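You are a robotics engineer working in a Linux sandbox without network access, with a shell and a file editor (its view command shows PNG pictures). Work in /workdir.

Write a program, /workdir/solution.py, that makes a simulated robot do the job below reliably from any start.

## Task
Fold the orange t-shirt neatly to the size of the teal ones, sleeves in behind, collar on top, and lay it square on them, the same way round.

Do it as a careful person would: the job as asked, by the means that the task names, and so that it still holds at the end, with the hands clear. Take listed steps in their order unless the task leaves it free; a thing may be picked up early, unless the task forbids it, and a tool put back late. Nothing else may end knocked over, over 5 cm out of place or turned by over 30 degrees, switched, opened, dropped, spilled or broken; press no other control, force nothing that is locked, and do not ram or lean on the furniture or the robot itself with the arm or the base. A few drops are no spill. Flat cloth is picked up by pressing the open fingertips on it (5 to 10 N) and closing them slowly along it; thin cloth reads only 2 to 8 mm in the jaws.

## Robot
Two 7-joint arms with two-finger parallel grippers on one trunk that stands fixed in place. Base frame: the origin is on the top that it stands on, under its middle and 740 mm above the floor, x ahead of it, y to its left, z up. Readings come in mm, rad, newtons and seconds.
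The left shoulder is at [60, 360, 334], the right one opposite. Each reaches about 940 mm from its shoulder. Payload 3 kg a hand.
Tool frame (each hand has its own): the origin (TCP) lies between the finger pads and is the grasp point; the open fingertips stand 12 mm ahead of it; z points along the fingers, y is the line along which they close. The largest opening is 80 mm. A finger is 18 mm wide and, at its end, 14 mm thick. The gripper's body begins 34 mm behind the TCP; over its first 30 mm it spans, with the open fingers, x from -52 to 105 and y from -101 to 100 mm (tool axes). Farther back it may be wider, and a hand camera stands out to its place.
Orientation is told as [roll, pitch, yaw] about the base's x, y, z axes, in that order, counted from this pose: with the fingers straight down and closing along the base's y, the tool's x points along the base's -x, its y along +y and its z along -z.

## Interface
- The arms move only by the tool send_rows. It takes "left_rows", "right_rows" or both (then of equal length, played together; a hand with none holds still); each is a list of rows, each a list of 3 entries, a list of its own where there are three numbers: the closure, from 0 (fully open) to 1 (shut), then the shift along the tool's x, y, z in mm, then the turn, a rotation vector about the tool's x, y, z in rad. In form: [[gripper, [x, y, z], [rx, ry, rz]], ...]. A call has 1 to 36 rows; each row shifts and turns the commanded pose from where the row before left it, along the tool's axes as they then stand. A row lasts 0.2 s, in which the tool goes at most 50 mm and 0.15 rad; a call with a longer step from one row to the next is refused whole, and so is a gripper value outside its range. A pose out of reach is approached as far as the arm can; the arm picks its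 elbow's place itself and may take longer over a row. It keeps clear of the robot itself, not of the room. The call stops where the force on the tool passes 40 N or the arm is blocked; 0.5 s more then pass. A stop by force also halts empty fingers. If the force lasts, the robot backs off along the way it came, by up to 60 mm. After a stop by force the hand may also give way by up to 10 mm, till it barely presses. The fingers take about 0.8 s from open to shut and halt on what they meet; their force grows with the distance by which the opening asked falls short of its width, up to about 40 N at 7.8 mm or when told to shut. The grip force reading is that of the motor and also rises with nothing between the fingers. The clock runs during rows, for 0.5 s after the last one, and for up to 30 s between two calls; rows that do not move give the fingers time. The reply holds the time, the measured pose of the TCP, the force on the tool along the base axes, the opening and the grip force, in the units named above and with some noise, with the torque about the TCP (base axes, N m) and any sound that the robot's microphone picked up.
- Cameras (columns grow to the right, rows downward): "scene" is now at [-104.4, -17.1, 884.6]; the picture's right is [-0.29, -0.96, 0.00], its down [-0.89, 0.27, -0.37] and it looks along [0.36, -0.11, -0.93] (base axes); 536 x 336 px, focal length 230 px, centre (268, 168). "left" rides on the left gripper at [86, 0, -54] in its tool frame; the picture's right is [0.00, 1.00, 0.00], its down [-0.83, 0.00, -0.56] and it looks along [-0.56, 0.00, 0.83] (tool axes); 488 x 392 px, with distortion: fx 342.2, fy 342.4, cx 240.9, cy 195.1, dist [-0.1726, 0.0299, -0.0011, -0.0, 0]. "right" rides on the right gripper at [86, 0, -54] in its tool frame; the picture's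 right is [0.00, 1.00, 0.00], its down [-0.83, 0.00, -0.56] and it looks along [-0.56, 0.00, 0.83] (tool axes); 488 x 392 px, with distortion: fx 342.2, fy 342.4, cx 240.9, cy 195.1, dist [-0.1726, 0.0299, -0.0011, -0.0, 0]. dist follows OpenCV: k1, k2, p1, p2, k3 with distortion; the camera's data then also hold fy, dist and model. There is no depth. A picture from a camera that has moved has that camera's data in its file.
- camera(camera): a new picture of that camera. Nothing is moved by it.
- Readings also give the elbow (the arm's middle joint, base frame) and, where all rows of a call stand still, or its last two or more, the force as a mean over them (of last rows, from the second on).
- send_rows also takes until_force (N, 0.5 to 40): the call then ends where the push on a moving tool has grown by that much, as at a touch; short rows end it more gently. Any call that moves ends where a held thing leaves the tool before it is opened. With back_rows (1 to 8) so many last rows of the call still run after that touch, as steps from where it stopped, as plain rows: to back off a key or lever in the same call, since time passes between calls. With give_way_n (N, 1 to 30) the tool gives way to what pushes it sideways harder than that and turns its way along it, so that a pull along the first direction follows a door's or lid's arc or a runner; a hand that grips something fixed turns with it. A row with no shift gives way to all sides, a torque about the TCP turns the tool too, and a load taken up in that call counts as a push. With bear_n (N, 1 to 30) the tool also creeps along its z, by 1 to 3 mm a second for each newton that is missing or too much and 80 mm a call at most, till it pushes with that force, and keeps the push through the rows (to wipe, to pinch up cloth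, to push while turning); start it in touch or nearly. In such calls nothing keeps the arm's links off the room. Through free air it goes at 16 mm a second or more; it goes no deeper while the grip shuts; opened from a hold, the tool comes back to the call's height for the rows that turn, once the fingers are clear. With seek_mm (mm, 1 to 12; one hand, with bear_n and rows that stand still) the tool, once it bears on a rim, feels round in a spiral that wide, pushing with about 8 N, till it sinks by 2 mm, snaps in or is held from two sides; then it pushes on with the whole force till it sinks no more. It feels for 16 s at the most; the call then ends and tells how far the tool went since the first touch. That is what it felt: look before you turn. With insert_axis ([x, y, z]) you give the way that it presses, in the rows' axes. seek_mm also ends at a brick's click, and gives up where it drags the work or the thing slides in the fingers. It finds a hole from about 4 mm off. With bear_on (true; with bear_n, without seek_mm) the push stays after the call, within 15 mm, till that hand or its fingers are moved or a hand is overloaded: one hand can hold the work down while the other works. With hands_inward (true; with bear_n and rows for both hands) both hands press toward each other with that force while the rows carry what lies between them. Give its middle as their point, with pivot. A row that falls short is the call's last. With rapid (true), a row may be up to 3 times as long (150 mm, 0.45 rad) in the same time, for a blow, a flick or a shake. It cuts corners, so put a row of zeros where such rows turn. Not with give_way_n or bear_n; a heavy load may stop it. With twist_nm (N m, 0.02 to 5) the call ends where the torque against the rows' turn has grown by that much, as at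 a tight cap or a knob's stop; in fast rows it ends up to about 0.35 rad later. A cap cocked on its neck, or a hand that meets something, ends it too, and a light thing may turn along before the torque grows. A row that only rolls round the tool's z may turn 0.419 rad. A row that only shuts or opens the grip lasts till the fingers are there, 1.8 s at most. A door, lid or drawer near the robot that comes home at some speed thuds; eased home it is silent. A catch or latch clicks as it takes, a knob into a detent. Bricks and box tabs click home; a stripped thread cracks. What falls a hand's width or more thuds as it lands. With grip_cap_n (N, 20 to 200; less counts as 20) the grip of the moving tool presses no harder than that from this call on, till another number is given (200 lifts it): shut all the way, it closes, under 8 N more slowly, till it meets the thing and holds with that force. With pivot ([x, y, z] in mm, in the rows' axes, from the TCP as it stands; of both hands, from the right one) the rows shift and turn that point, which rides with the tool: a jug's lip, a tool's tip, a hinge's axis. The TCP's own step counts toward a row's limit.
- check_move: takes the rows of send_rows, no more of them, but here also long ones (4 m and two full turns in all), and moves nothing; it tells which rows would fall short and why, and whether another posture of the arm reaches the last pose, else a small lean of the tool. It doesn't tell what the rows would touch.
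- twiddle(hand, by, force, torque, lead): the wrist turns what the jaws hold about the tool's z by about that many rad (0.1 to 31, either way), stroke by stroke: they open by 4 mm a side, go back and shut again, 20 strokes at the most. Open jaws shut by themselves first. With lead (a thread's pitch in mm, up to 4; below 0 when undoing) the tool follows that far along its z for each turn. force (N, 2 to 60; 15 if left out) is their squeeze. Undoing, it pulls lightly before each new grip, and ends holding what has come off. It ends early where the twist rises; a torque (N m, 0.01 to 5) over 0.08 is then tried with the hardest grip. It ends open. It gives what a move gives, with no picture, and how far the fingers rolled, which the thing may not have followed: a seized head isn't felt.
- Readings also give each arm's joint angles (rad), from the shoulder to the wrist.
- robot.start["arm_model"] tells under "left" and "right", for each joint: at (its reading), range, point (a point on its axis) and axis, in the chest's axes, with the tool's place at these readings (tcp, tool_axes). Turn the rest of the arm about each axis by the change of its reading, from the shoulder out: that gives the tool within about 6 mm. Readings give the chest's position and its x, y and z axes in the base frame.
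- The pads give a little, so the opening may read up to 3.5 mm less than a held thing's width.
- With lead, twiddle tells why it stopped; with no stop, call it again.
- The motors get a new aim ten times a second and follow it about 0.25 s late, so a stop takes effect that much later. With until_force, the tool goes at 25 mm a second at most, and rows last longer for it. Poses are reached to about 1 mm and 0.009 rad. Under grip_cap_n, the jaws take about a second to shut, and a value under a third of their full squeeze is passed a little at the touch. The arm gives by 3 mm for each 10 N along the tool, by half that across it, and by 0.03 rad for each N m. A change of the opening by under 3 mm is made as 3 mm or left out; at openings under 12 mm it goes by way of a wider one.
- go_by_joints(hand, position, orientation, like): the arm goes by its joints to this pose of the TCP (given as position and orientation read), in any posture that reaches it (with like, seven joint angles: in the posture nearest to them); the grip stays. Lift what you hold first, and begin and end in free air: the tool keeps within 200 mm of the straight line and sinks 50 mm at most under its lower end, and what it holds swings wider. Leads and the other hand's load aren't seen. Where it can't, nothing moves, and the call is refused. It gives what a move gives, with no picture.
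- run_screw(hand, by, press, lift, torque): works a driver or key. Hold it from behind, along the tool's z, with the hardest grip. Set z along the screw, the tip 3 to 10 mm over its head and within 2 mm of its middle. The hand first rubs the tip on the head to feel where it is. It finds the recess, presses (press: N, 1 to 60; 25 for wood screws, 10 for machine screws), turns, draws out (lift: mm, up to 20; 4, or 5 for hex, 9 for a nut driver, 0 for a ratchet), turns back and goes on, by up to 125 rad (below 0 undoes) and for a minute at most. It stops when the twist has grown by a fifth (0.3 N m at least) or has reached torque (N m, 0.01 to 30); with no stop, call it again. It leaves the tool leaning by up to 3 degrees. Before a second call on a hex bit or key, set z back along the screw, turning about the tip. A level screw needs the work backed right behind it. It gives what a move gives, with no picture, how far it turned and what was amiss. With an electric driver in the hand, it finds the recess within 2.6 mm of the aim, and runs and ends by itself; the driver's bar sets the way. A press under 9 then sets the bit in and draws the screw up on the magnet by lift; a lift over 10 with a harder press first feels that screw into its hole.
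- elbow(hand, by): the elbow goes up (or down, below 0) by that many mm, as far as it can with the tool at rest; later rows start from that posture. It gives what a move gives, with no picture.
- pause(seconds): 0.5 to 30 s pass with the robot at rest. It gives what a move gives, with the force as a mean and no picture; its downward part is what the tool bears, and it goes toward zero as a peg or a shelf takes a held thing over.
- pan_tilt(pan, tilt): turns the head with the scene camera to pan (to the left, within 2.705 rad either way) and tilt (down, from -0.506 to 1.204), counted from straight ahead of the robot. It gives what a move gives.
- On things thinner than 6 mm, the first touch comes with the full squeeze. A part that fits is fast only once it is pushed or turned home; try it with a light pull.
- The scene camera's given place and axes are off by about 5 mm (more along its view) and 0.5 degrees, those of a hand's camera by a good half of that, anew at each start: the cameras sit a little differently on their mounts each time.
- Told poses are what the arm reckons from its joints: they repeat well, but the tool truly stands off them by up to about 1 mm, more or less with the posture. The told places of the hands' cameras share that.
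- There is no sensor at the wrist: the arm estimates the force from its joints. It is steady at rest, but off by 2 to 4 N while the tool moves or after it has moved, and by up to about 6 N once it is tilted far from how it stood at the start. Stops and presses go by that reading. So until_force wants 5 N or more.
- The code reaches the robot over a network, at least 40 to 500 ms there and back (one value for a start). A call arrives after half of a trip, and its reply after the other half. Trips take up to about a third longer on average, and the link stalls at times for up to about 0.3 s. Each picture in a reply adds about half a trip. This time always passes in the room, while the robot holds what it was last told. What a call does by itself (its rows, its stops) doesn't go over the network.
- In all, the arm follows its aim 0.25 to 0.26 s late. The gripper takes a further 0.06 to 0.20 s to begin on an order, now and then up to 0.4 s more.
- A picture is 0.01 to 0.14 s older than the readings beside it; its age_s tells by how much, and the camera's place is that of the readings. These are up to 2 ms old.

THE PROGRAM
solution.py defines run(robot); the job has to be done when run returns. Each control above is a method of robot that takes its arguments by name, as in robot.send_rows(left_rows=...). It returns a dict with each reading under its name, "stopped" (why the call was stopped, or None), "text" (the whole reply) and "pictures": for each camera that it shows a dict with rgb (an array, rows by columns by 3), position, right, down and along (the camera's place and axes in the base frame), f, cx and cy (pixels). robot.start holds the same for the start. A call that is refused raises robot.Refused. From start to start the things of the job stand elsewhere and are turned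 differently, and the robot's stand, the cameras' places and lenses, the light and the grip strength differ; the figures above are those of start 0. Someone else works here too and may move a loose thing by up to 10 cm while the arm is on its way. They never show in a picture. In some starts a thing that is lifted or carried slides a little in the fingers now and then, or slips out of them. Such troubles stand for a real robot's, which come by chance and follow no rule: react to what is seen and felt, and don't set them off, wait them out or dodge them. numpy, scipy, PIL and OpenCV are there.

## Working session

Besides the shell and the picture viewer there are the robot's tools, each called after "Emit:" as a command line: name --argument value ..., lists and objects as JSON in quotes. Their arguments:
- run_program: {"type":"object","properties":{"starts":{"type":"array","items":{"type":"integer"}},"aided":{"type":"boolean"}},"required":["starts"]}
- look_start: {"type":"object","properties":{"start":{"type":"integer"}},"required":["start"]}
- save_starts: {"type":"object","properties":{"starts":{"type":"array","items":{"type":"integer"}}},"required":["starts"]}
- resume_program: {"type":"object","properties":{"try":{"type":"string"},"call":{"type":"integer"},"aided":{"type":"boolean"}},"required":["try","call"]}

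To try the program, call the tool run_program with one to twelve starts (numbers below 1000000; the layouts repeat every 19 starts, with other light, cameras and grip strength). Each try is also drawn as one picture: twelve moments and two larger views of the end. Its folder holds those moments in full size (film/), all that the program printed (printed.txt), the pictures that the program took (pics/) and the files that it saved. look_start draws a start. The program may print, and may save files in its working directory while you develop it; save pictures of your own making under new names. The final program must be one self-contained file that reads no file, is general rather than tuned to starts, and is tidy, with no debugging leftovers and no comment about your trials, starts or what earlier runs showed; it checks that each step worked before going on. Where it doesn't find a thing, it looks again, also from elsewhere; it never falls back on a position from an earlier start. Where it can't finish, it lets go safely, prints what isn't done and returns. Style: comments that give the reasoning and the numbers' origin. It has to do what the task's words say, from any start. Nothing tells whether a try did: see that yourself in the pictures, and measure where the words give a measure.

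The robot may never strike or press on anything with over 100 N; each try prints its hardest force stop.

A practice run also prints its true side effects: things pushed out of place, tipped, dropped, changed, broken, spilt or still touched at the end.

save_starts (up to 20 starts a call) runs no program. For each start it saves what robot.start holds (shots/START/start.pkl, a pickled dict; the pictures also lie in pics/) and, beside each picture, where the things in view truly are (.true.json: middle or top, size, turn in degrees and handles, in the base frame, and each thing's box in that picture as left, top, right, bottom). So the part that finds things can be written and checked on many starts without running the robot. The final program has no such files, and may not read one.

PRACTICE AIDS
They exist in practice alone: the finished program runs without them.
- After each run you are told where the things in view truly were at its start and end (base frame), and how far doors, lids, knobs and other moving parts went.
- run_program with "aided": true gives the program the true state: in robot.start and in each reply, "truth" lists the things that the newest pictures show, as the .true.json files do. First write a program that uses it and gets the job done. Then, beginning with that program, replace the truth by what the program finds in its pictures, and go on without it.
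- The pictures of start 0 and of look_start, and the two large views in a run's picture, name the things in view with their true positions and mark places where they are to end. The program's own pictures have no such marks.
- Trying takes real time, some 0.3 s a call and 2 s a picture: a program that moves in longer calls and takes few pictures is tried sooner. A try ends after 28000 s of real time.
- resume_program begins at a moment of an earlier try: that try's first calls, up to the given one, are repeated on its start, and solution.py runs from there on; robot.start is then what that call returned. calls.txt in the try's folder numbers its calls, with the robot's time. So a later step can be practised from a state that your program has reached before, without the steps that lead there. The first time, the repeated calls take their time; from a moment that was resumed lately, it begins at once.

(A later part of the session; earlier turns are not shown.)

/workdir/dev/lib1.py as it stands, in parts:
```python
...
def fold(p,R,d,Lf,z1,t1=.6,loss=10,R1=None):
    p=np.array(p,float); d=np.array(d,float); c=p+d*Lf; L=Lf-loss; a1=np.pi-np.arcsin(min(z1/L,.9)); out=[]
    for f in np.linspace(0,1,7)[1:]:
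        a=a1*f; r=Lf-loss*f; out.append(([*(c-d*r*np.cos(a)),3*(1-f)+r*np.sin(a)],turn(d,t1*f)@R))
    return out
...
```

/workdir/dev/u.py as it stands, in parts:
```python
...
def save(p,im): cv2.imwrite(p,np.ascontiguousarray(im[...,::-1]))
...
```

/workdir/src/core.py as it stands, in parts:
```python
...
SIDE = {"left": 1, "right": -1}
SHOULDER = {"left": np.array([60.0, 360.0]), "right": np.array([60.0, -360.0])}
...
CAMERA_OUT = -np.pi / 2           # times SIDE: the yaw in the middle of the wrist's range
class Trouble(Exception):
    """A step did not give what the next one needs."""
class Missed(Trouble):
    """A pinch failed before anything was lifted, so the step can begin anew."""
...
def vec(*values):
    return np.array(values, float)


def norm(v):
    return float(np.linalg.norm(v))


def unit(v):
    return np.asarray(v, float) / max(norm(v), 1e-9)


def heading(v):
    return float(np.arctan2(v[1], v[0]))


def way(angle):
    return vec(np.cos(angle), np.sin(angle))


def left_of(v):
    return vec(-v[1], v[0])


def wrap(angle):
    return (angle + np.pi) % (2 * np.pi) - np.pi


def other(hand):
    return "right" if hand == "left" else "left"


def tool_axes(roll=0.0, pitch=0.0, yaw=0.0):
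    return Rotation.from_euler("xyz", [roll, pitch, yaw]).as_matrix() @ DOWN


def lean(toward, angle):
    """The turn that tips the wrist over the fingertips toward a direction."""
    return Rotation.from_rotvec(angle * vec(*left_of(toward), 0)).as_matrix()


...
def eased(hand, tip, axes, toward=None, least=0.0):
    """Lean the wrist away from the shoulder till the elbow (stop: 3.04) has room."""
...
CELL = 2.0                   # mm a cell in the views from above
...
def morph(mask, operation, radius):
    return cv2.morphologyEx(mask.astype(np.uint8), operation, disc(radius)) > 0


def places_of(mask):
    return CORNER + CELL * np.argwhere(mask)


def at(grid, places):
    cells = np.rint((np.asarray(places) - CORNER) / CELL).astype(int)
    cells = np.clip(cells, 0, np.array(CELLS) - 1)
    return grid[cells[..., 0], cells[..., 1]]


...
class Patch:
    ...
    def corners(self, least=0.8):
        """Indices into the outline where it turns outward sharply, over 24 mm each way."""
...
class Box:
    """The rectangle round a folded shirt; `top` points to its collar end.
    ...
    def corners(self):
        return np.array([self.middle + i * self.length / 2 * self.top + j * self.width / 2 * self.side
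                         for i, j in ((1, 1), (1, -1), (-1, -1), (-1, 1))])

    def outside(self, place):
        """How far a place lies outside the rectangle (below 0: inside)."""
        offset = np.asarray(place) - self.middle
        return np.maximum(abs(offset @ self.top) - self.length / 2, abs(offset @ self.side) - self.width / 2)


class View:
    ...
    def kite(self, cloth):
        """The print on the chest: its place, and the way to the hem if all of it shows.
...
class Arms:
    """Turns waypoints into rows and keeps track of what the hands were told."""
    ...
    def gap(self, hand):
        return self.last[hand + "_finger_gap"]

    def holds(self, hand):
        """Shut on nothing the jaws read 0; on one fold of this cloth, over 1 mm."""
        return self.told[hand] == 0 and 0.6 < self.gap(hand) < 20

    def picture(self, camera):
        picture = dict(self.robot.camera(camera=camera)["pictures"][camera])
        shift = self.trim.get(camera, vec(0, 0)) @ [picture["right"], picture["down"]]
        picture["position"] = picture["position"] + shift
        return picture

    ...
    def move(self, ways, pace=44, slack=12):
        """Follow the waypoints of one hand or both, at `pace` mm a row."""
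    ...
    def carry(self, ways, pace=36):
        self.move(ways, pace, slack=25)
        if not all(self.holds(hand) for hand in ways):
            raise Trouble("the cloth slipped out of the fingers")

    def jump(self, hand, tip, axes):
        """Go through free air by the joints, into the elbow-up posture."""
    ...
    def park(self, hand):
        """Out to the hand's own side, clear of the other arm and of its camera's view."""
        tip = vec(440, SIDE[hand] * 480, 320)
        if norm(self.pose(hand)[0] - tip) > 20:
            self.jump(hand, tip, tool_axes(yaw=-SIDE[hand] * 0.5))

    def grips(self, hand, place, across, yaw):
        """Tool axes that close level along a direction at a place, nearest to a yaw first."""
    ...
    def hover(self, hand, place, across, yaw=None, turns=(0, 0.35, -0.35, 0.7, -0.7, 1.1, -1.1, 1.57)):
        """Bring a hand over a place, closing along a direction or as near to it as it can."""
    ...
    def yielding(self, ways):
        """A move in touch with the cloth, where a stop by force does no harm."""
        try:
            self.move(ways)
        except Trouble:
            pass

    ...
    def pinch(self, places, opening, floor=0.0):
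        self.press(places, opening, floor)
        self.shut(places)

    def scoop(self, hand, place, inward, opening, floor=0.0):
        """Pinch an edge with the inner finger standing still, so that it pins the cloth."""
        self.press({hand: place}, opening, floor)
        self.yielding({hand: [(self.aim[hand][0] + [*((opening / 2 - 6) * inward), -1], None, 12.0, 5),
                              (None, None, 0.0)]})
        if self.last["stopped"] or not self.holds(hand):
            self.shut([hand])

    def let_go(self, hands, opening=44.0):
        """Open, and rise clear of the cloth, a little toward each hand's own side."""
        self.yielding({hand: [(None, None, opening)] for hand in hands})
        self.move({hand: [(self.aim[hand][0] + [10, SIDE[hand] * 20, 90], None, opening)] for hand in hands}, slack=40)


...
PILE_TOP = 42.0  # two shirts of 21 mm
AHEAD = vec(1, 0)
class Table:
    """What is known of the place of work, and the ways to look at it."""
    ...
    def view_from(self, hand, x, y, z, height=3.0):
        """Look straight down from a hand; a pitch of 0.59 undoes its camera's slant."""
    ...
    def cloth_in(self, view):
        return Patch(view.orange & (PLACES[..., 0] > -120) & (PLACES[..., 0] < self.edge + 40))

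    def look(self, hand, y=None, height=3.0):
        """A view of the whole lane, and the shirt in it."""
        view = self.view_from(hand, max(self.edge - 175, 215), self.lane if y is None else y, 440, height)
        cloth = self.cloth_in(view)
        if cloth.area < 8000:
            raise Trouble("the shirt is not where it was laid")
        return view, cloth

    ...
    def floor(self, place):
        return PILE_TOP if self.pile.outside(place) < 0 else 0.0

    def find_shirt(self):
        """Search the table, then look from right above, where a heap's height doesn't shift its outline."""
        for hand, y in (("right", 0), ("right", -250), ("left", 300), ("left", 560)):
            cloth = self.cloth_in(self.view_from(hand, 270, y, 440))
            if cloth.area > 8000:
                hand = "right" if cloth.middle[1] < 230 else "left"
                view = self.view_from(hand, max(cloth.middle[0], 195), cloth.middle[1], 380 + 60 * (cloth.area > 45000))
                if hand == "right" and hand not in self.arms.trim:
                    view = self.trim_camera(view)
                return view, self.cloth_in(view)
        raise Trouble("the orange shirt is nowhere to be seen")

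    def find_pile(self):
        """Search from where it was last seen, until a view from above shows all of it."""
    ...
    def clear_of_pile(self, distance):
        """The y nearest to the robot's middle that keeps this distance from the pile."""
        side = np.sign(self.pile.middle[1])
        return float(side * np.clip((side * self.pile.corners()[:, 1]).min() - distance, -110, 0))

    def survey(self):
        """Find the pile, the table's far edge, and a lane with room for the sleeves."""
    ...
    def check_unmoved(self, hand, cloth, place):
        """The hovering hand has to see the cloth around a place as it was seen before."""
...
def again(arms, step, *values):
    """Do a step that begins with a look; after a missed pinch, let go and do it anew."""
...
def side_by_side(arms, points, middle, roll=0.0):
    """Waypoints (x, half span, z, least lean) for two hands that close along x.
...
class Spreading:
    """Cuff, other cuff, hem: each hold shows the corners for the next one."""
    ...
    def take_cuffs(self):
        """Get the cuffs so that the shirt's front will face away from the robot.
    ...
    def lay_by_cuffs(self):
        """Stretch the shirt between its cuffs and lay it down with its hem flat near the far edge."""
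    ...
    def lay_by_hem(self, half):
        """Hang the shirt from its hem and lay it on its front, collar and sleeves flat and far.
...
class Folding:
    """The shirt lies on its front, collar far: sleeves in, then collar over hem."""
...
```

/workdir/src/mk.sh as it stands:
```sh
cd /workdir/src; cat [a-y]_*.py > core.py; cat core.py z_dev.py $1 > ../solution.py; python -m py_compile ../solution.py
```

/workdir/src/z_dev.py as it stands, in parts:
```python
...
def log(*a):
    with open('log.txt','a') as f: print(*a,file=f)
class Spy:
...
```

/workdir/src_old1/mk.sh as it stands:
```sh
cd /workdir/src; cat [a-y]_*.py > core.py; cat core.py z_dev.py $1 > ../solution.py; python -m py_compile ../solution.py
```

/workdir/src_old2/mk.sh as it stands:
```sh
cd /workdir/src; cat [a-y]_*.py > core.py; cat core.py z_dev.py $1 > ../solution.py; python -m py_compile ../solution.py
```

```bash
cd /workdir/src; cat e_fold.py f_place.py; cat t4.py t1.py t2.py t6.py z_dev.py
```

```text
# ----------------------------------------------------------------- folding

CREASE = 97.0  # from the shirt's middle: half the width of a teal shirt
SKEW = 10.0


class Folding:
    """The shirt lies on its front, collar far: sleeves in, then collar over hem."""

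    def __init__(self, arms, table):
        self.arms, self.table = arms, table
        self.neck = None

    def run(self):
        for side in (-1, 1):
            again(self.arms, self.fold_sleeve, side)
        self.fold_over(again(self.arms, self.take_shoulders))

    def measure(self):
        view, cloth = self.table.look("right")
        self.neck, self.turn, misfit = collar(cloth, self.table.lane)
        log('collar', self.neck, self.turn, misfit, view.kite(cloth))
        if view.kite(cloth)[0] is not None:
            raise Trouble("the shirt does not lie on its front")
        if misfit > 7:
            raise Trouble("the collar does not lie flat")
        return cloth

    def upper_part(self, cloth, first, last):
        """The outline between two distances from the collar: as it lies, and down and across."""
        offset = cloth.outline - self.neck
        down, across = -offset @ way(self.turn), offset @ left_of(way(self.turn))
        part = (down > first) & (down < last)
        return cloth.outline[part], down[part], across[part]

    def fold_sleeve(self, side):
        """The far arm, which has room to lean, turns a sleeve over the back like a page.

        The pinch swings about the crease, a little slack till it is above it so
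        that the shirt stays put, and lets go 38 mm up with the flap just taut.
        """
        arms, hand, cloth = self.arms, "left" if side < 0 else "right", self.measure()
        outline, _, across = self.upper_part(cloth, 95, 135)
        inward, reach = -side * left_of(way(self.turn)), (side * across).max()
        if reach < 150:
            raise Trouble("a sleeve lies under the shirt")
        edge = outline[np.argmax(side * across)]
        log('sleeve', side, reach, edge)
        arms.park(other(hand))
        arms.hover(hand, edge + 16 * inward, inward, 0.0)
        self.table.check_unmoved(hand, cloth, edge)
        arms.scoop(hand, edge + 16 * inward, inward, 44)
        crease, radius = edge + (reach - CREASE) * inward, reach - 38 - CREASE - 6
        axes, arc = arms.aim[hand][1], []
        for part in np.linspace(0, 1, 7)[1:]:
            angle = part * (np.pi - np.arcsin(min(35 / radius, 1)))
            r = radius * (1 - 0.15 * max(np.sin(2 * angle), 0))
            arc.append(((*(crease - r * np.cos(angle) * inward + SKEW * part * way(self.turn)), 3 + r * np.sin(angle)),
                        lean(inward, 0.6 * part) @ axes))
        arms.carry({hand: arc}, 35)
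        end = arms.aim[hand][0]
        arms.move({hand: [(None, None, 36.0), (end + [*(20 * inward), 30],), (end + [*(30 * inward), 90], axes)]})

    def take_shoulders(self):
        """Straddle the shoulder line just inside each crease, deep enough to catch the flap."""
        arms, table = self.arms, self.table
        cloth = self.measure()
        _, _, across = self.upper_part(cloth, 35, 90)
        creases = {hand: np.median(side * across[side * across > 0]) for hand, side in SIDE.items()}
        log('creases', creases)
        ahead = way(self.turn)
        places = {hand: self.neck - 38 * ahead + side * min(creases[hand] - 14, 65) * left_of(ahead)
                  for hand, side in SIDE.items()}
        half = norm(places["left"] - places["right"]) / 2
        self.roll = 0.33
        axes = {hand: lean(vec(0, side), self.roll) @ tool_axes(yaw=side * CAMERA_OUT) for hand, side in SIDE.items()}
        for hand in ("right", "left"):
            arms.jump(hand, (*(places[hand] + [0, SIDE[hand] * 70]), 170), axes[hand])
        table.check_unmoved("left", cloth, places["left"])
        arms.move({hand: [((*places[hand], 90), axes[hand])] for hand in SIDE})
        arms.pinch(places, 76)
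        return half

    def fold_over(self, half):
        """Hang the strip, so that its flaps fall shut; lay the hem down near, and the collar on it."""
        arms, table = self.arms, self.table
        middle = table.clear_of_pile(185)
        hem = max(min(table.edge - 205, max(table.edge - 240, 265)), 135)
        x = arms.aim["left"][0][0]

        def path(points):
            return side_by_side(arms, [(hem + x, half, z, tilt) for x, z, tilt in points], middle, self.roll)

        arms.carry(side_by_side(arms, [(x - 5, half, 60), ((x + hem) / 2 + 20, half, 250)], self.neck[1], self.roll))
        arms.carry(path([(50, 450, 0), (0, 445, 0), (0, 440, 0)]))
        out = min(290, table.edge + (150 if table.free_edge else 0) - hem)
        arms.carry(path([(10, 410, 0), (70, 350, 0), (200, 240, 0), (out, 450 - out, 0)]), 30)
        arms.carry(path([(230, 185, 0), (150, 170, -0.1), (80, 130, -0.3), (30, 75, -0.5), (5, 32, -0.5)]), 30)
        arms.yielding({hand: [(None, None, 30.0)] for hand in SIDE})
        arms.yielding({hand: [(arms.aim[hand][0] + [-20, 0, 0], None, 30.0)] for hand in SIDE})
        arms.move({hand: [(arms.aim[hand][0] + [0, side * 25, 90], lean(vec(0, side), self.roll) @ tool_axes(yaw=side * CAMERA_OUT))]
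                   for hand, side in SIDE.items()}, slack=60)


# ---------------------------------------------------------- onto the pile

class Placing:
    """Hung from one hand the folded shirt would fall open, so it is towed by an edge."""

    def __init__(self, arms, table):
        self.arms, self.table = arms, table
        self.top = -AHEAD  # where its collar points

    def run(self):
        again(self.arms, self.bring)
        for _ in range(3):
            if again(self.arms, self.square_up):
                return
        raise Trouble("the folded shirt does not lie square on the pile")

    def measure(self, cloth):
        packet, pile = Box(cloth, self.top), self.table.pile
        self.top = packet.top
        log('packet', packet.middle, packet.length, packet.width, packet.fill, np.degrees(heading(packet.side)),
            'pile', pile.middle, pile.length, pile.width, np.degrees(heading(pile.side)))
        return packet

    def take_edge(self, hand, cloth, edge, outward, yaw, floor):
        """Scoop up all layers of an edge: the outer finger starts 8 mm clear of it and scrapes.

        Returns where the hand holds the cloth.
        """
        arms = self.arms
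        for _ in range(2):
            arms.hover(hand, edge - 20 * outward, outward, yaw, (0, 0.35, -0.35))
            self.table.check_unmoved(hand, cloth, edge)
            arms.aim[hand] = (arms.aim[hand][0], arms.aim[hand][1])
            arms.move({hand: [(None, lean(outward, 0.1) @ arms.aim[hand][1], 56.0)]})
            arms.scoop(hand, edge - 20 * outward, -outward, 56, floor)
            break
        return arms.aim[hand][0][:2]

    def tow(self, hand, packet, outward, poses):
        """Drag the held packet through poses (middle, turn, height of the hand) and let go."""
        arms = self.arms
        grip, axes = arms.aim[hand]
        offset, yaw = grip[:2] - packet.middle, heading(axes[:, 1]) - np.pi / 2
        points = []
        for middle, turn, z in poses:
            tip = vec(*(middle + norm(offset) * way(heading(offset) + turn)), z)
            out = way(heading(outward) + turn)
            away = left_of(out) * np.sign(left_of(out) @ (tip[:2] - SHOULDER[hand]))
            points.append((tip, eased(hand, tip, lean(out, 0.2) @ tool_axes(yaw=yaw + turn), away)))
        arms.carry({hand: points}, 22)
        arms.yielding({hand: [(tip + [*(20 * out), 2], None, 50.0, 4), (tip + [*(35 * out), 20],)]})
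        arms.move({hand: [(tip + [*(35 * out), 100],)]}, slack=40)

    def bring(self):
        """Tow the packet by the side that faces the pile, up over its edge and onto it."""
        arms, table = self.arms, self.table
        table.find_pile()
        pile = table.pile
        _, cloth = table.look("right", table.clear_of_pile(185), 10)
        packet = self.measure(cloth)
        edge = packet.middle + packet.width / 2 * packet.side
        arms.park("right")
        self.take_edge("left", cloth, edge, packet.side, 0.0, 0.0)
        turn = wrap(heading(pile.side) - heading(packet.side))
        goal = pile.middle + 8 * pile.side
        beside = vec(np.clip(goal[0], 285, None), goal[1] - 190)
        poses = [(packet.middle + 12 * packet.side, 0, 22)]
        if beside[1] > packet.middle[1] + 120:
            poses.append((beside - [0, 100], 0.2 * turn, 30))
        poses += [(beside, 0.5 * turn, 100), ((beside + goal) / 2, turn, 105),
                  (goal - 35 * pile.side, turn, 72), (goal, turn, PILE_TOP + 14)]
        self.tow("left", packet, packet.side, poses)
        self.top = pile.top

    def square_up(self):
        arms, table, pile = self.arms, self.table, self.table.pile
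        hand = "left" if pile.middle[1] > 60 else "right"
        view = table.view_from(hand, *pile.middle, 400, PILE_TOP + 5)
        packet = self.measure(table.cloth_in(view))
        return True


class Pile: pass
def run(robot):
    a=Arms(Spy(robot)); t=Table(a); f=Folding(a,t); p=Placing(a,t)
    t.edge,t.free_edge,t.lane=493.,True,0.; t.clear_of_pile=lambda d:0.
    try:
        half=f.take_shoulders(); hem=265; x=a.aim['left'][0][0]
        def go(pts,pace=30):
            a.carry(side_by_side(a,[(hem+x,half,z,tl) for x,z,tl in pts],0.,f.roll),pace); a.picture('scene')
        a.carry(side_by_side(a,[(x-5,half,60),((x+hem)/2+20,half,250)],f.neck[1],f.roll)); a.picture('scene')
        go([(50,445,.3),(0,440,.3),(0,435,.3)],36)
        go([(10,405,.3),(70,345,.3),(200,235,.3),(290,155,.3)])
        go([(230,180,.35),(185,160,.35)])
        go([(125,105,.35)])
        go([(80,65,.1)])
        go([(50,45,-.3),(28,32,-.5)])
        a.yielding({hand: [(None, None, 30.0)] for hand in SIDE})
        a.yielding({hand: [(a.aim[hand][0] + [-20, 0, 0], None, 30.0)] for hand in SIDE})
        a.move({hand: [(a.aim[hand][0] + [0, side * 25, 90], lean(vec(0, side), f.roll) @ tool_axes(yaw=side * CAMERA_OUT))] for hand, side in SIDE.items()}, slack=60)
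        _,c=t.look('right',height=10); b=Box(c,-AHEAD); log('box',b.middle,b.length,b.width,b.fill,heading(b.side))
    except Trouble as e:
        log('TROUBLE',e); a.picture('scene')
def run(robot):
    a=Arms(Spy(robot)); t=Table(a); s=Spreading(a,t); f=Folding(a,t)
    try:
        t.survey(); log('edge',t.edge,t.free_edge,t.lane,t.pile.middle)
        s.take_cuffs(); log('== cuffs')
        s.lay_by_cuffs(); log('== hem')
        s.lay_by_hem(again(a,s.take_hem)); log('== flat')
        f.run(); log('== packet')
        _,c=t.look('right',height=10); b=Box(c,-AHEAD); log('box',b.middle,b.length,b.width,b.fill,heading(b.side))
    except Trouble as e:
        log('TROUBLE',e); a.picture('scene')
def run(robot):
    a=Arms(Spy(robot)); t=Table(a); f=Folding(a,t); p=Placing(a,t)
    try:
        t.survey(); log('edge',t.edge,t.free_edge,t.lane,t.pile.middle)
        f.run(); log('== packet')
        p.run()
    except Trouble as e:
        log('TROUBLE',e); a.picture('scene')
def run(robot):
    a=Arms(Spy(robot)); t=Table(a); p=Placing(a,t)
    t.edge,t.free_edge,t.lane=493.,True,0.
    try:
        t.find_pile(); pile=t.pile
        _,cloth=t.look('right',0,10); pk=p.measure(cloth)
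        a.jump('right',(620,200,260),tool_axes(pitch=-.2,yaw=2.55))
        edge=pk.middle+pk.width/2*pk.side+25*pk.top
        p.take_edge('left',cloth,edge,pk.side,0.,0.)
        h='left'; grip,axes=a.aim[h]; off=grip[:2]-pk.middle; yaw=heading(axes[:,1])-np.pi/2
        def go(poses):
            pts=[]
            for m,turn,z in poses:
                tip=vec(*(m+norm(off)*way(heading(off)+turn)),z); out=way(heading(pk.side)+turn)
                away=left_of(out)*np.sign(left_of(out)@(tip[:2]-SHOULDER[h]))
                pts.append((tip,eased(h,tip,lean(out,.2)@tool_axes(yaw=yaw+turn),away)))
            a.carry({h:pts},22); a.picture('right'); return tip,out
        C=pile.middle; T=wrap(heading(pile.side)-heading(pk.side))
        go([(pk.middle+[0,12],0,22),(vec(440,170),0,25),(C+[165,-186],.3,70)])
        go([(C+[140,-90],.3,105)])
        go([(C+[70,-40],.15,105)])
        tip,out=go([(C+[20,0],T,72),(C+[-8,8],T,56)])
        a.yielding({h: [(tip + [*(20 * out), 2], None, 50.0, 4), (tip + [*(35 * out), 20],)]})
        a.move({h: [(tip + [*(35 * out), 100],)]}, slack=40)
        p.square_up()
    except Trouble as e:
        log('TROUBLE',e); a.picture('scene')

# ---- development only
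import time as _t
def log(*a):
    with open('log.txt','a') as f: print(*a,file=f)
class Spy:
    def __init__(s,r): s._r=r; s.start=r.start; s.Refused=r.Refused; s.t0=_t.time()
    def __getattr__(s,n):
        f=getattr(s._r,n)
        def g(**k):
            try: L=f(**k)
            except s._r.Refused as e: log('REFUSED',n,k.get('hand'),np.round(k.get('position',0)),str(e)[:160]); raise
            if n=='camera':
                for t in L.get('truth') or []:
                    if 'orange' in t['name']: log('pic',k['camera'],[[int(x) for x in p] for p in t['own_corners']],t['neck'],t['lies_open'],t['top_z']); break
                else: log('pic',k['camera'])
            elif n=='check_move':
                if 'every row is in reach' not in L['text']: log('CANT',L['text'][:250].replace('\n',' '))
            else:
                hs=[h for h in SIDE if h+'_rows' in k or k.get('hand')==h]
                def one(h):
                    q=L[h+'_joint angles']; R=tool_axes(*L[h+'_orientation'])
                    return '%s %s F%.0f g%.1f u%.0f q%s'%(h[0],np.round(vec(*L[h+'_position'])+12*R[:,2]).astype(int),L[h+'_ft_force'][2],L[h+'_finger_gap'],-10+316*np.sin(q[1])*np.cos(q[0]),np.round(q,1))
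                log('jump' if n=='go_by_joints' else n[:4],'t=%.1f r=%.0f'%(L['time'],_t.time()-s.t0),*map(one,hs),(L['stopped'] or '')[:90],*[l[:230] for l in L['text'].split('\n') if 'short' in l])
            return L
        return g
```

```bash
cd /workdir/src; mkdir -p ../src_old3; cp *.py ../src_old3/
python - <<'EOF'
import re
s=open('e_fold.py').read()
s=s.replace('''CREASE = 97.0  # from the shirt's middle: half the width of a teal shirt
SKEW = 10.0
''','''CREASE = 97.0  # from the shirt's middle: half the width of a teal shirt
SKEW = 8.0     # a sleeve lands this far toward the hem, as hanging draws the creases together there
ROLL = 0.33    # parts the two grippers' bodies at the shoulders and keeps their cameras off the table
''')
s=s.replace("inward + SKEW * part * way(self.turn))","inward - SKEW * part * way(self.turn))")
a=s.index("        places = {hand: self.neck - 38")
s=s[:a]+'''        places = {hand: self.neck - 37 * ahead + side * min(creases[hand] - 14, 65) * left_of(ahead)
                  for hand, side in SIDE.items()}
        for hand in ("right", "left"):
            arms.jump(hand, (*(places[hand] + [0, SIDE[hand] * 70]), 170), self.rolled(hand))
        table.check_unmoved("left", cloth, places["left"])
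        arms.move({hand: [((*places[hand], 90), self.rolled(hand))] for hand in SIDE})
        arms.pinch(places, 74)
        return norm(places["left"] - places["right"]) / 2

    @staticmethod
    def rolled(hand):
        return lean(vec(0, SIDE[hand]), ROLL) @ tool_axes(yaw=SIDE[hand] * CAMERA_OUT)

    def fold_over(self, half):
        """Hang the strip, so that its flaps fall shut; lay the hem down near, and the collar on it.

        The hands go out till half of the length lies, and come back on an arc
        about that fold. At the end the fingers point away from the robot, so
        that the shoulders come out of them flat.
        """
        arms, table = self.arms, self.table
        hem, tilt = np.clip(265, table.edge - 240, table.edge - 205), 0.25
        if not table.free_edge:
            hem, tilt = table.edge - 290, 0.0
        hem, x = max(hem, 135), arms.aim["left"][0][0]
        arms.carry(side_by_side(arms, [(x - 5, half, 60), ((x + hem) / 2 + 20, half, 250)], self.neck[1], ROLL))
        for pace, points in ((36, [(50, 445, tilt), (0, 440, tilt), (0, 435, tilt)]),
                             (30, [(10, 405, tilt), (70, 345, tilt), (200, 235, tilt), (290, 155, tilt)]),
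                             (30, [(230, 180, tilt), (185, 160, 0.35), (125, 105, 0.35)]),
                             (24, [(80, 65, 0.1), (50, 45, -0.3), (28, 32, -0.5)])):
            points = [(hem + x, half, z, least) for x, z, least in points]
            arms.carry(side_by_side(arms, points, table.clear_of_pile(185), ROLL), pace)
        arms.yielding({hand: [(None, None, 30.0)] for hand in SIDE})
        arms.yielding({hand: [(arms.aim[hand][0] + [-20, 0, 0],)] for hand in SIDE})
        clear = {hand: arms.aim[hand][0] + [10, side * 25, 90] for hand, side in SIDE.items()}
        arms.move({hand: [(tip, eased(hand, tip, self.rolled(hand), AHEAD))] for hand, tip in clear.items()}, slack=60)

'''
open('e_fold.py','w').write(s)

s=open('d_spread.py').read()
s=s.replace('''                view = self.view_from(hand, max(cloth.middle[0], 195), cloth.middle[1], 380 + 60 * (cloth.area > 45000))
                if hand == "right" and hand not in self.arms.trim:
''','''                view = self.view_from(hand, max(cloth.middle[0], 195), cloth.middle[1],
                                      380 + 60 * (cloth.area > 45000), 3 + self.floor(cloth.middle))
                if hand == "right" and hand not in self.arms.trim and not self.floor(cloth.middle):
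''')
open('d_spread.py','w').write(s)
EOF
cat > f_place.py <<'EOF'

# ---------------------------------------------------------- onto the pile

GYRATION = 77.0  # of a folded shirt that slides: its mean distance from its middle
BITE = 42.0      # a scoop ends this far inside the edge
ROOM = 228.0     # between the shoulder and a towing hand that leans by 0.6 rad


def swing(offset, path):
    """The turn, step by step, of a thing that is towed along a path by a point off its middle."""
    angles = [heading(offset)]
    for step in np.diff(path, axis=0):
        angles.append(angles[-1] + left_of(way(angles[-1])) @ step / (norm(offset) + GYRATION ** 2 / norm(offset)))
    return np.array(angles) - angles[0]


def turned(v, angle):
    return norm(v) * way(heading(v) + angle)


def through(*places):
    """A path through places in steps of at most 25 mm."""
    return np.vstack([places[0]] + [np.linspace(a, b, int(norm(b - a) / 25) + 2)[1:] for a, b in zip(places, places[1:])])


class Placing:
    """Hung from one hand the folded shirt would fall open, so it is towed by an edge."""

    def __init__(self, arms, table):
        self.arms, self.table = arms, table
        self.top = -AHEAD  # where its collar points

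    def run(self):
        again(self.arms, self.bring)
        for _ in range(3):
            if again(self.arms, self.square_up):
                return
        _, packet = self.on_pile()
        if self.misfit(packet) > 22:
            raise Trouble("the folded shirt does not lie square on the pile")

    def measure(self, view):
        cloth = self.table.cloth_in(view)
        if cloth.area < 8000:
            raise Trouble("the folded shirt is not where it was laid")
        packet, pile = Box(cloth, self.top), self.table.pile
        self.top = packet.top
        log('packet', packet.middle.round(), packet.length.round(), packet.width.round(), round(packet.fill, 2), np.degrees(heading(packet.side)).round(),
            'pile', pile.middle.round(), pile.length.round(), pile.width.round(), np.degrees(heading(pile.side)).round(), 'kite', view.kite(cloth))
        return cloth, packet

    def take_edge(self, hand, cloth, grip, outward, floor):
        """Scoop up all layers of an edge: the outer finger starts 8 mm clear of it and scrapes."""
        arms = self.arms
        ray = grip + np.arange(0, 90, CELL)[:, None] * outward
        edge = ray[np.argmin(at(cloth.mask, ray))]
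        arms.hover(hand, edge - 20 * outward, outward, 0.0, (0, 0.35, -0.35))
        self.table.check_unmoved(hand, cloth, edge)
        # Tipped outward, the outer finger reaches the ground first; beside the pile there is no room for that.
        tipped = 0.1 * (floor > 0 or self.table.pile.outside(edge + 60 * outward) > 30)
        arms.move({hand: [(None, lean(outward, tipped) @ arms.aim[hand][1], 56.0)]})
        arms.scoop(hand, edge - 20 * outward, -outward, 56, floor)
        if arms.gap(hand) < 4:  # all layers read 7 to 8 mm
            raise Missed("the pinch holds the top layer alone")

    def tow(self, hand, outward, path, turns, heights):
        """Follow a path with the held edge, then unroll it outward from the opening fingers."""
        arms = self.arms
        yaw = heading(arms.aim[hand][1][:, 1]) - np.pi / 2
        points = []
        for place, turn, z in zip(path, turns, heights):
            tip, out = vec(*place, z), turned(outward, turn)
            away = left_of(out) * np.sign(left_of(out) @ (place - SHOULDER[hand]))
            points.append((tip, eased(hand, tip, lean(out, 0.2) @ tool_axes(yaw=yaw + turn), away)))
        arms.carry({hand: points}, 26)
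        arms.yielding({hand: [(tip + [*(20 * out), 2], None, 50.0, 4), (tip + [*(35 * out), 20],)]})
        arms.move({hand: [(tip + [*(35 * out), 100],)]}, slack=40)

    def route(self, packet, offset, bend):
        """The hand's way to the pile, round the left arm's foot; it ends at an angle to the held point."""
        pile, shoulder = self.table.pile, SHOULDER["left"]
        final = turned(offset, heading(pile.side) - heading(packet.side))
        start, goal = packet.middle + offset, pile.middle + final
        toward = turned(unit(final), bend)
        entry = goal - min(190, norm(goal - start) / 2) * toward
        room = min(ROOM + 25 * (pile.middle[0] < 200), norm(goal - shoulder))
        if np.linalg.norm(through(entry, goal) - shoulder, axis=1).min() < room - 1:
            entry = shoulder + room * way(heading(goal - shoulder) - np.arccos(room / norm(goal - shoulder)))
        path = through(start, entry, goal + 8 * unit(goal - entry)) - shoulder
        return shoulder + path * np.maximum(room / np.linalg.norm(path, axis=1), 1)[:, None]

    def plan(self, packet):
        """Where to hold the side, and how to end the way, so that the shirt trails in square.

        Swinging costs a little too, as it shears the folds.
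        """
        turn = wrap(heading(self.table.pile.side) - heading(packet.side))
        plans = []
        for shift in np.arange(-20, 51, 5):
            offset = (packet.width / 2 - BITE) * packet.side + shift * packet.top
            for bend in np.arange(-0.6, 0.61, 0.1):
                swings = swing(offset, self.route(packet, offset, bend))
                plans.append((abs(swings[-1] - turn) + 0.15 * abs(np.diff(swings)).sum() + 0.002 * abs(shift), bend, offset))
        return min(plans, key=lambda plan: plan[0])[1:]

    def bring(self):
        """Tow the shirt by the side that faces the pile, lifting that side over the pile's edge."""
        arms, table = self.arms, self.table
        table.find_pile()
        pile = table.pile
        cloth, packet = self.measure(table.look("right", table.clear_of_pile(185), 10)[0])
        bend, offset = self.plan(packet)
        arms.park("right")
        self.take_edge("left", cloth, packet.middle + offset, packet.side, 0.0)
        offset = arms.aim["left"][0][:2] - packet.middle
        path = self.route(packet, offset, bend)
        left = np.cumsum(np.linalg.norm(np.diff(path[::-1], axis=0, prepend=path[-1:]), axis=1))[::-1]
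        turns = swing(offset, path)
        log('plan', bend, offset, np.degrees(turns).round())
        turns += (wrap(heading(pile.side) - heading(packet.side)) - turns[-1]) * np.clip(1 - left / 250, 0, 1)
        lift = np.interp(np.minimum.accumulate(pile.outside(path)), [45, 145], [102, 26])
        heights = np.minimum(lift, np.interp(left, [0, 35, 95], [PILE_TOP + 14, 72, 105]))
        heights = np.minimum(heights, 15 + 0.9 * (left[0] - left))
        self.top = pile.top
        self.tow("left", packet.side, path[1:], turns[1:], heights[1:])

    def on_pile(self):
        """Look at the shirt on the pile; teal that shows beyond the pile's old place tells that it has moved."""
        table, pile = self.table, self.table.pile
        view = table.view_from("left" if pile.middle[1] > 60 else "right", *pile.middle, 400, PILE_TOP + 2)
        teal = places_of(morph(view.teal, cv2.MORPH_OPEN, 2)) - pile.middle
        for axis, size in ((pile.top, pile.length), (pile.side, pile.width)):
            for direction in (axis, -axis):
                beyond = np.sort(teal @ direction)[-60:] - size / 2
                if len(beyond) == 60 and beyond[0] > 8:
                    pile.middle = pile.middle + beyond[30] * direction
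        return self.measure(view)

    def misfit(self, packet):
        """How far the worst corner lies from the pile's, along either of its edges."""
        pile = self.table.pile
        return abs((packet.corners() - pile.corners()) @ np.array([pile.top, pile.side]).T).max()

    def square_up(self):
        """True if the shirt lies square; else give it the one short pull that mends the most.

        A pull f at r from the middle shifts it by f and turns it by r x f / GYRATION^2.
        A turn is weighed by what it does 100 mm out, and cloth can't be pushed.
        """
        arms, pile = self.arms, self.table.pile
        cloth, packet = self.on_pile()
        turn = wrap(heading(pile.side) - heading(packet.side))
        wanted = vec(*(pile.middle - packet.middle), 100 * turn)
        log('misfit', self.misfit(packet), wanted)
        if norm(wanted) < 13:
            return True
        pulls = []
        for outward, deep, wide in ((packet.side, packet.width, packet.length), (packet.top, packet.length, packet.width)):
            for out in (outward, -outward):
                for part in (-0.3, -0.15, 0, 0.15, 0.3):
                    offset = (deep / 2 - BITE) * out + part * wide * left_of(out)
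                    effect = np.vstack([np.eye(2), 100 * left_of(offset) / GYRATION ** 2])
                    for angle in np.arange(-1.0, 1.01, 0.2):
                        pull = turned(out, angle)
                        pull *= max(wanted @ (effect @ pull), 0) / norm(effect @ pull) ** 2
                        cost = norm(wanted - effect @ pull) + 2 * abs(angle) + 4 * (out @ packet.top > 0.9)
                        pulls.append((cost, offset, out, pull))
        hand = "left" if pile.middle[1] > 60 else "right"
        for cost, offset, out, pull in sorted(pulls, key=lambda p: p[0]):
            if arms.grips(hand, packet.middle + offset, out, 0.0):
                break
        log('pull', cost, offset, out, pull)
        if cost > norm(wanted) - 3:
            return self.misfit(packet) <= 22
        self.take_edge(hand, cloth, packet.middle + offset, out, PILE_TOP)
        turn = left_of(offset) @ pull / GYRATION ** 2
        start, shift = arms.aim[hand][0][:2], pull + turn * left_of(offset)
        parts = vec(0.2, 0.6, 1)
        self.tow(hand, out, start + parts[:, None] * (shift + 6 * unit(shift)), parts * turn, PILE_TOP + vec(16, 22, 14))
        return False

EOF
cat > g_main.py <<'EOF'

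# ------------------------------------------------------------------ the job

def put_down(arms, table):
    """Free both hands, leaving the shirt on the table."""
    high = [hand for hand in SIDE if arms.holds(hand) and arms.aim[hand][0][2] > 60]
    for hand in SIDE:
        if hand not in high[-1:]:
            arms.yielding({hand: [(None, None, 44.0)]})
            arms.yielding({hand: [(arms.aim[hand][0] + [10, SIDE[hand] * 40, 90 * (arms.aim[hand][0][2] < 200)],)]})
    for hand in high[-1:]:
        arms.park(other(hand))
        x, y = min(table.edge - 140, 330), table.lane + 30 * SIDE[hand]
        axes = tool_axes(yaw=SIDE[hand] * CAMERA_OUT)
        arms.yielding({hand: [(tip, eased(hand, tip, axes)) for tip in
                              (vec(max(x, 300), y, 560), vec(x, y + 80, 480), vec(x, y - 120, 60))]})
        arms.let_go([hand])

EOF
cat > t1.py <<'EOF'
def run(robot):
    a=Arms(Spy(robot)); t=Table(a); s=Spreading(a,t); f=Folding(a,t); p=Placing(a,t)
    try:
        t.survey(); log('edge',t.edge,t.free_edge,t.lane,t.pile.middle)
        s.take_cuffs(); log('== cuffs')
        s.lay_by_cuffs(); log('== hem')
        s.lay_by_hem(again(a,s.take_hem)); log('== flat')
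        f.run(); log('== packet')
        p.run(); log('== done')
    except Trouble as e:
        log('TROUBLE',e); a.picture('scene')
EOF
sh mk.sh t1.py
cat > ../dev/plan.py <<'EOF'
import sys; sys.path.insert(0,'/workdir/src')
from core import *
from PIL import Image, ImageDraw
P={0:(290,264,88),1:(289,472,93),2:(292,431,91),3:(282,493,60),5:(335,328,100),6:(290,408,101),7:(135,570,62),9:(312,253,89),10:(274,495,87),12:(215,160,67),13:(300,484,68),14:(81,586,71),15:(167,544,82),16:(281,409,108),17:(242,575,89)}
E={0:496,1:493,2:488,3:496,5:485,6:442,7:346,9:475,10:447,12:372,13:487,14:396,15:396,16:494,17:435}
def box(x,y,a,l,w):
    b=Box.__new__(Box); b.middle=vec(x,y); b.side=way(np.radians(a)); b.top=left_of(b.side); b.length=l; b.width=w; return b
im=Image.new('RGB',(5*380,3*260),'white'); d=ImageDraw.Draw(im)
for k,(n,p) in enumerate(P.items()):
    t=Table(None); t.edge=E[n]; t.pile=box(*p,216,180); pl=Placing(None,t)
    hem=max(np.clip(265,E[n]-240,E[n]-205),135)
    pk=box(hem+113,t.clear_of_pile(185),90,222,180)
    bend,off=pl.plan(pk); path=pl.route(pk,off,bend); sw=swing(off,path)
    print(n,round(bend,1),off.round(),np.degrees(sw[-1]).round()+90-p[2],np.degrees([sw.min(),sw.max()]).round())
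    ox,oy=k%5*380,k//5*260
    f=lambda q:(ox+(760-q[1])*.37,oy+(560-q[0])*.4)
    d.line([f((E[n],-250)),f((E[n],750))],fill='black'); d.text((ox+3,oy+3),str(n),fill='black')
    d.polygon([f(q) for q in [(150,270),(150,450),(-30,450),(-30,270)]],outline='gray')
    d.polygon([f((60+70*np.cos(a),360+70*np.sin(a))) for a in np.arange(0,6.3,.3)],fill='gray')
    d.polygon([f(q) for q in t.pile.corners()],fill='teal')
    for i in list(range(0,len(path),4))+[len(path)-1]:
        m=path[i]-turned(off,sw[i]); d.polygon([f(q) for q in box(*m,90+np.degrees(sw[i]),222,180).corners()],outline='orange')
    d.line([f(q) for q in path],fill='red')
im.save('/tmp/m0.png')
EOF
cd ../dev; python plan.py
```

```text
0 -0.0 [-15.  48.] 0.0 [-2.  1.]
1 -0.0 [-5. 48.] 1.0 [0. 5.]
2 -0.0 [-10.  48.] -1.0 [-1.  0.]
3 -0.6 [-35.  48.] 0.0 [-30.   0.]
5 0.1 [ 0. 48.] 1.0 [ 0. 11.]
6 -0.0 [ 0. 48.] -1.0 [ 0. 10.]
7 -0.6 [-50.  48.] 23.0 [-59.   0.]
9 -0.0 [-10.  48.] 1.0 [0. 2.]
10 -0.0 [-10.  48.] 0.0 [-3.  0.]
12 -0.2 [-25.  48.] 0.0 [-23.   0.]
13 -0.6 [-20.  48.] 1.0 [-21.   0.]
14 -0.6 [-50.  48.] 26.0 [-54.   7.]
15 -0.6 [-50.  48.] 6.0 [-53.   0.]
16 0.1 [ 0. 48.] 1.0 [ 0. 19.]
17 -0.6 [-10.  48.] 1.0 [-4.  0.]
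```

View /tmp/m0.png

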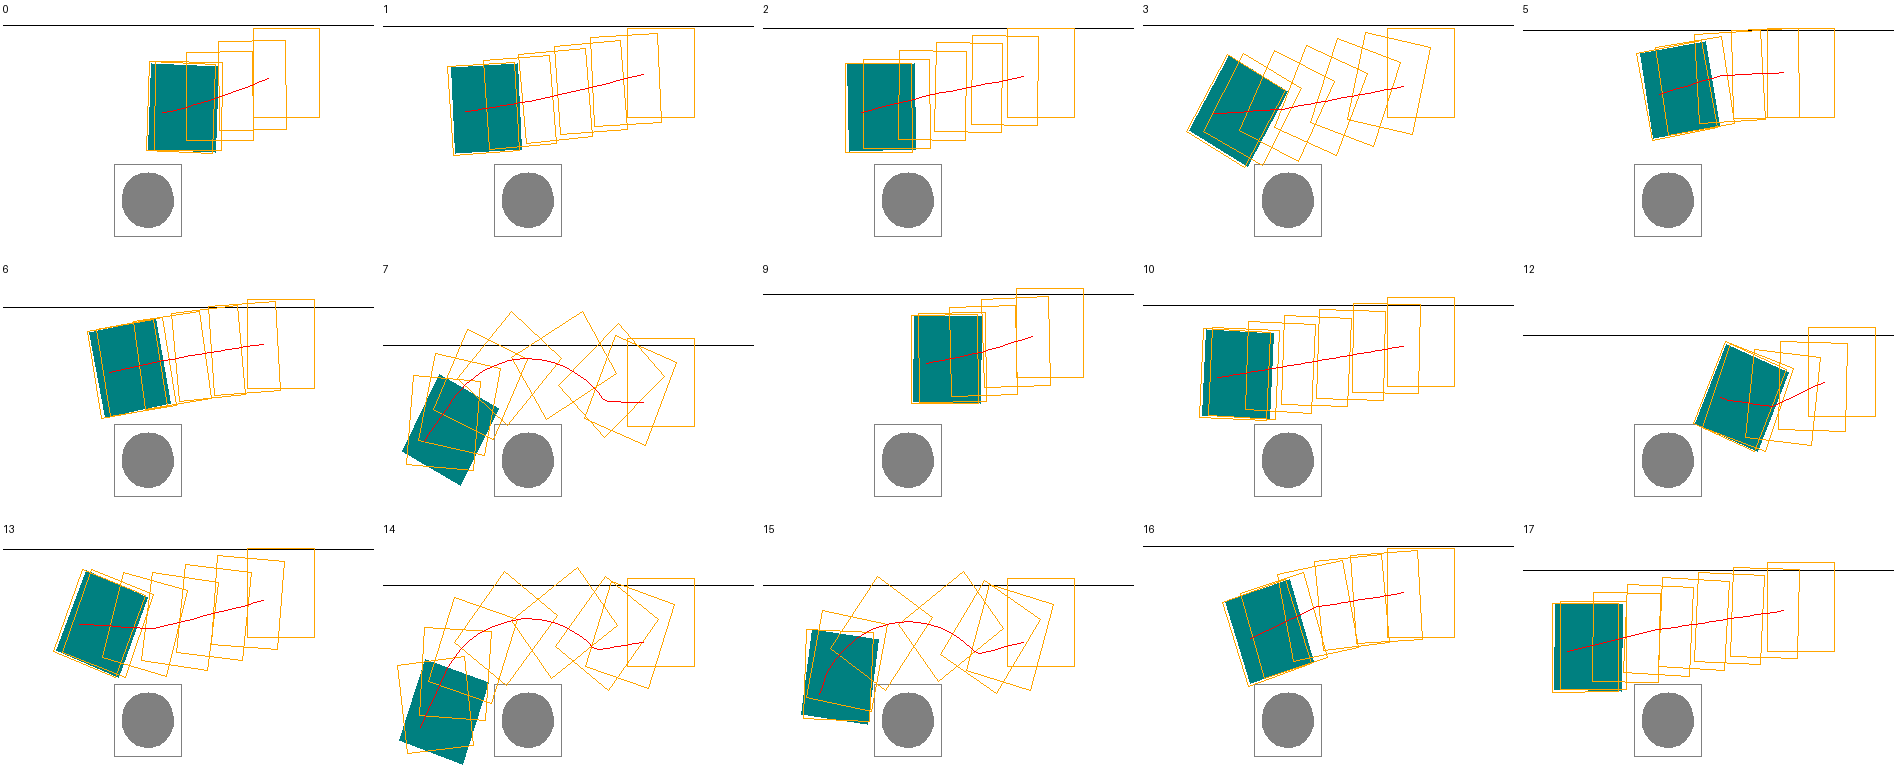

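```bash
cd /workdir/src
python - <<'EOF'
s=open('f_place.py').read()
old=s[s.index("        entry = goal - min(190"):s.index("        return shoulder + path * np.maximum")]
new='''        via = [goal - min(190, norm(goal - start) / 2) * toward]
        room = min(ROOM + 25 * (pile.middle[0] < 200), norm(goal - shoulder))
        if np.linalg.norm(through(via[0], goal) - shoulder, axis=1).min() < room - 1:
            first, last = (heading(end - shoulder) + sign * np.arccos(min(room / norm(end - shoulder), 1))
                           for end, sign in ((start, 1), (goal, -1)))
            via = [shoulder + room * way(angle) for angle in (min(first, last - 0.1), last)]
        path = through(start, *via, goal + 8 * unit(goal - via[-1])) - shoulder
'''
s=s.replace(old,new)
open('f_place.py','w').write(s)
EOF
sh mk.sh t1.py; cd ../dev; python plan.py
```

```text
0 -0.0 [-15.  48.] 0.0 [-2.  1.]
1 -0.0 [-5. 48.] 1.0 [0. 5.]
2 -0.0 [-10.  48.] -1.0 [-1.  0.]
3 -0.6 [-35.  48.] 0.0 [-30.   0.]
5 0.1 [ 0. 48.] 1.0 [ 0. 11.]
6 -0.0 [ 0. 48.] -1.0 [ 0. 10.]
7 -0.6 [-50.  48.] 23.0 [-56.   0.]
9 -0.0 [-10.  48.] 1.0 [0. 2.]
10 -0.0 [-10.  48.] 0.0 [-3.  0.]
12 -0.2 [-25.  48.] 0.0 [-23.   0.]
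13 -0.6 [-20.  48.] 0.0 [-22.   0.]
14 -0.6 [-50.  48.] 26.0 [-49.   7.]
15 -0.6 [-50.  48.] 6.0 [-48.   0.]
16 0.1 [ 0. 48.] 1.0 [ 0. 19.]
17 -0.6 [-10.  48.] 1.0 [-4.  0.]
```

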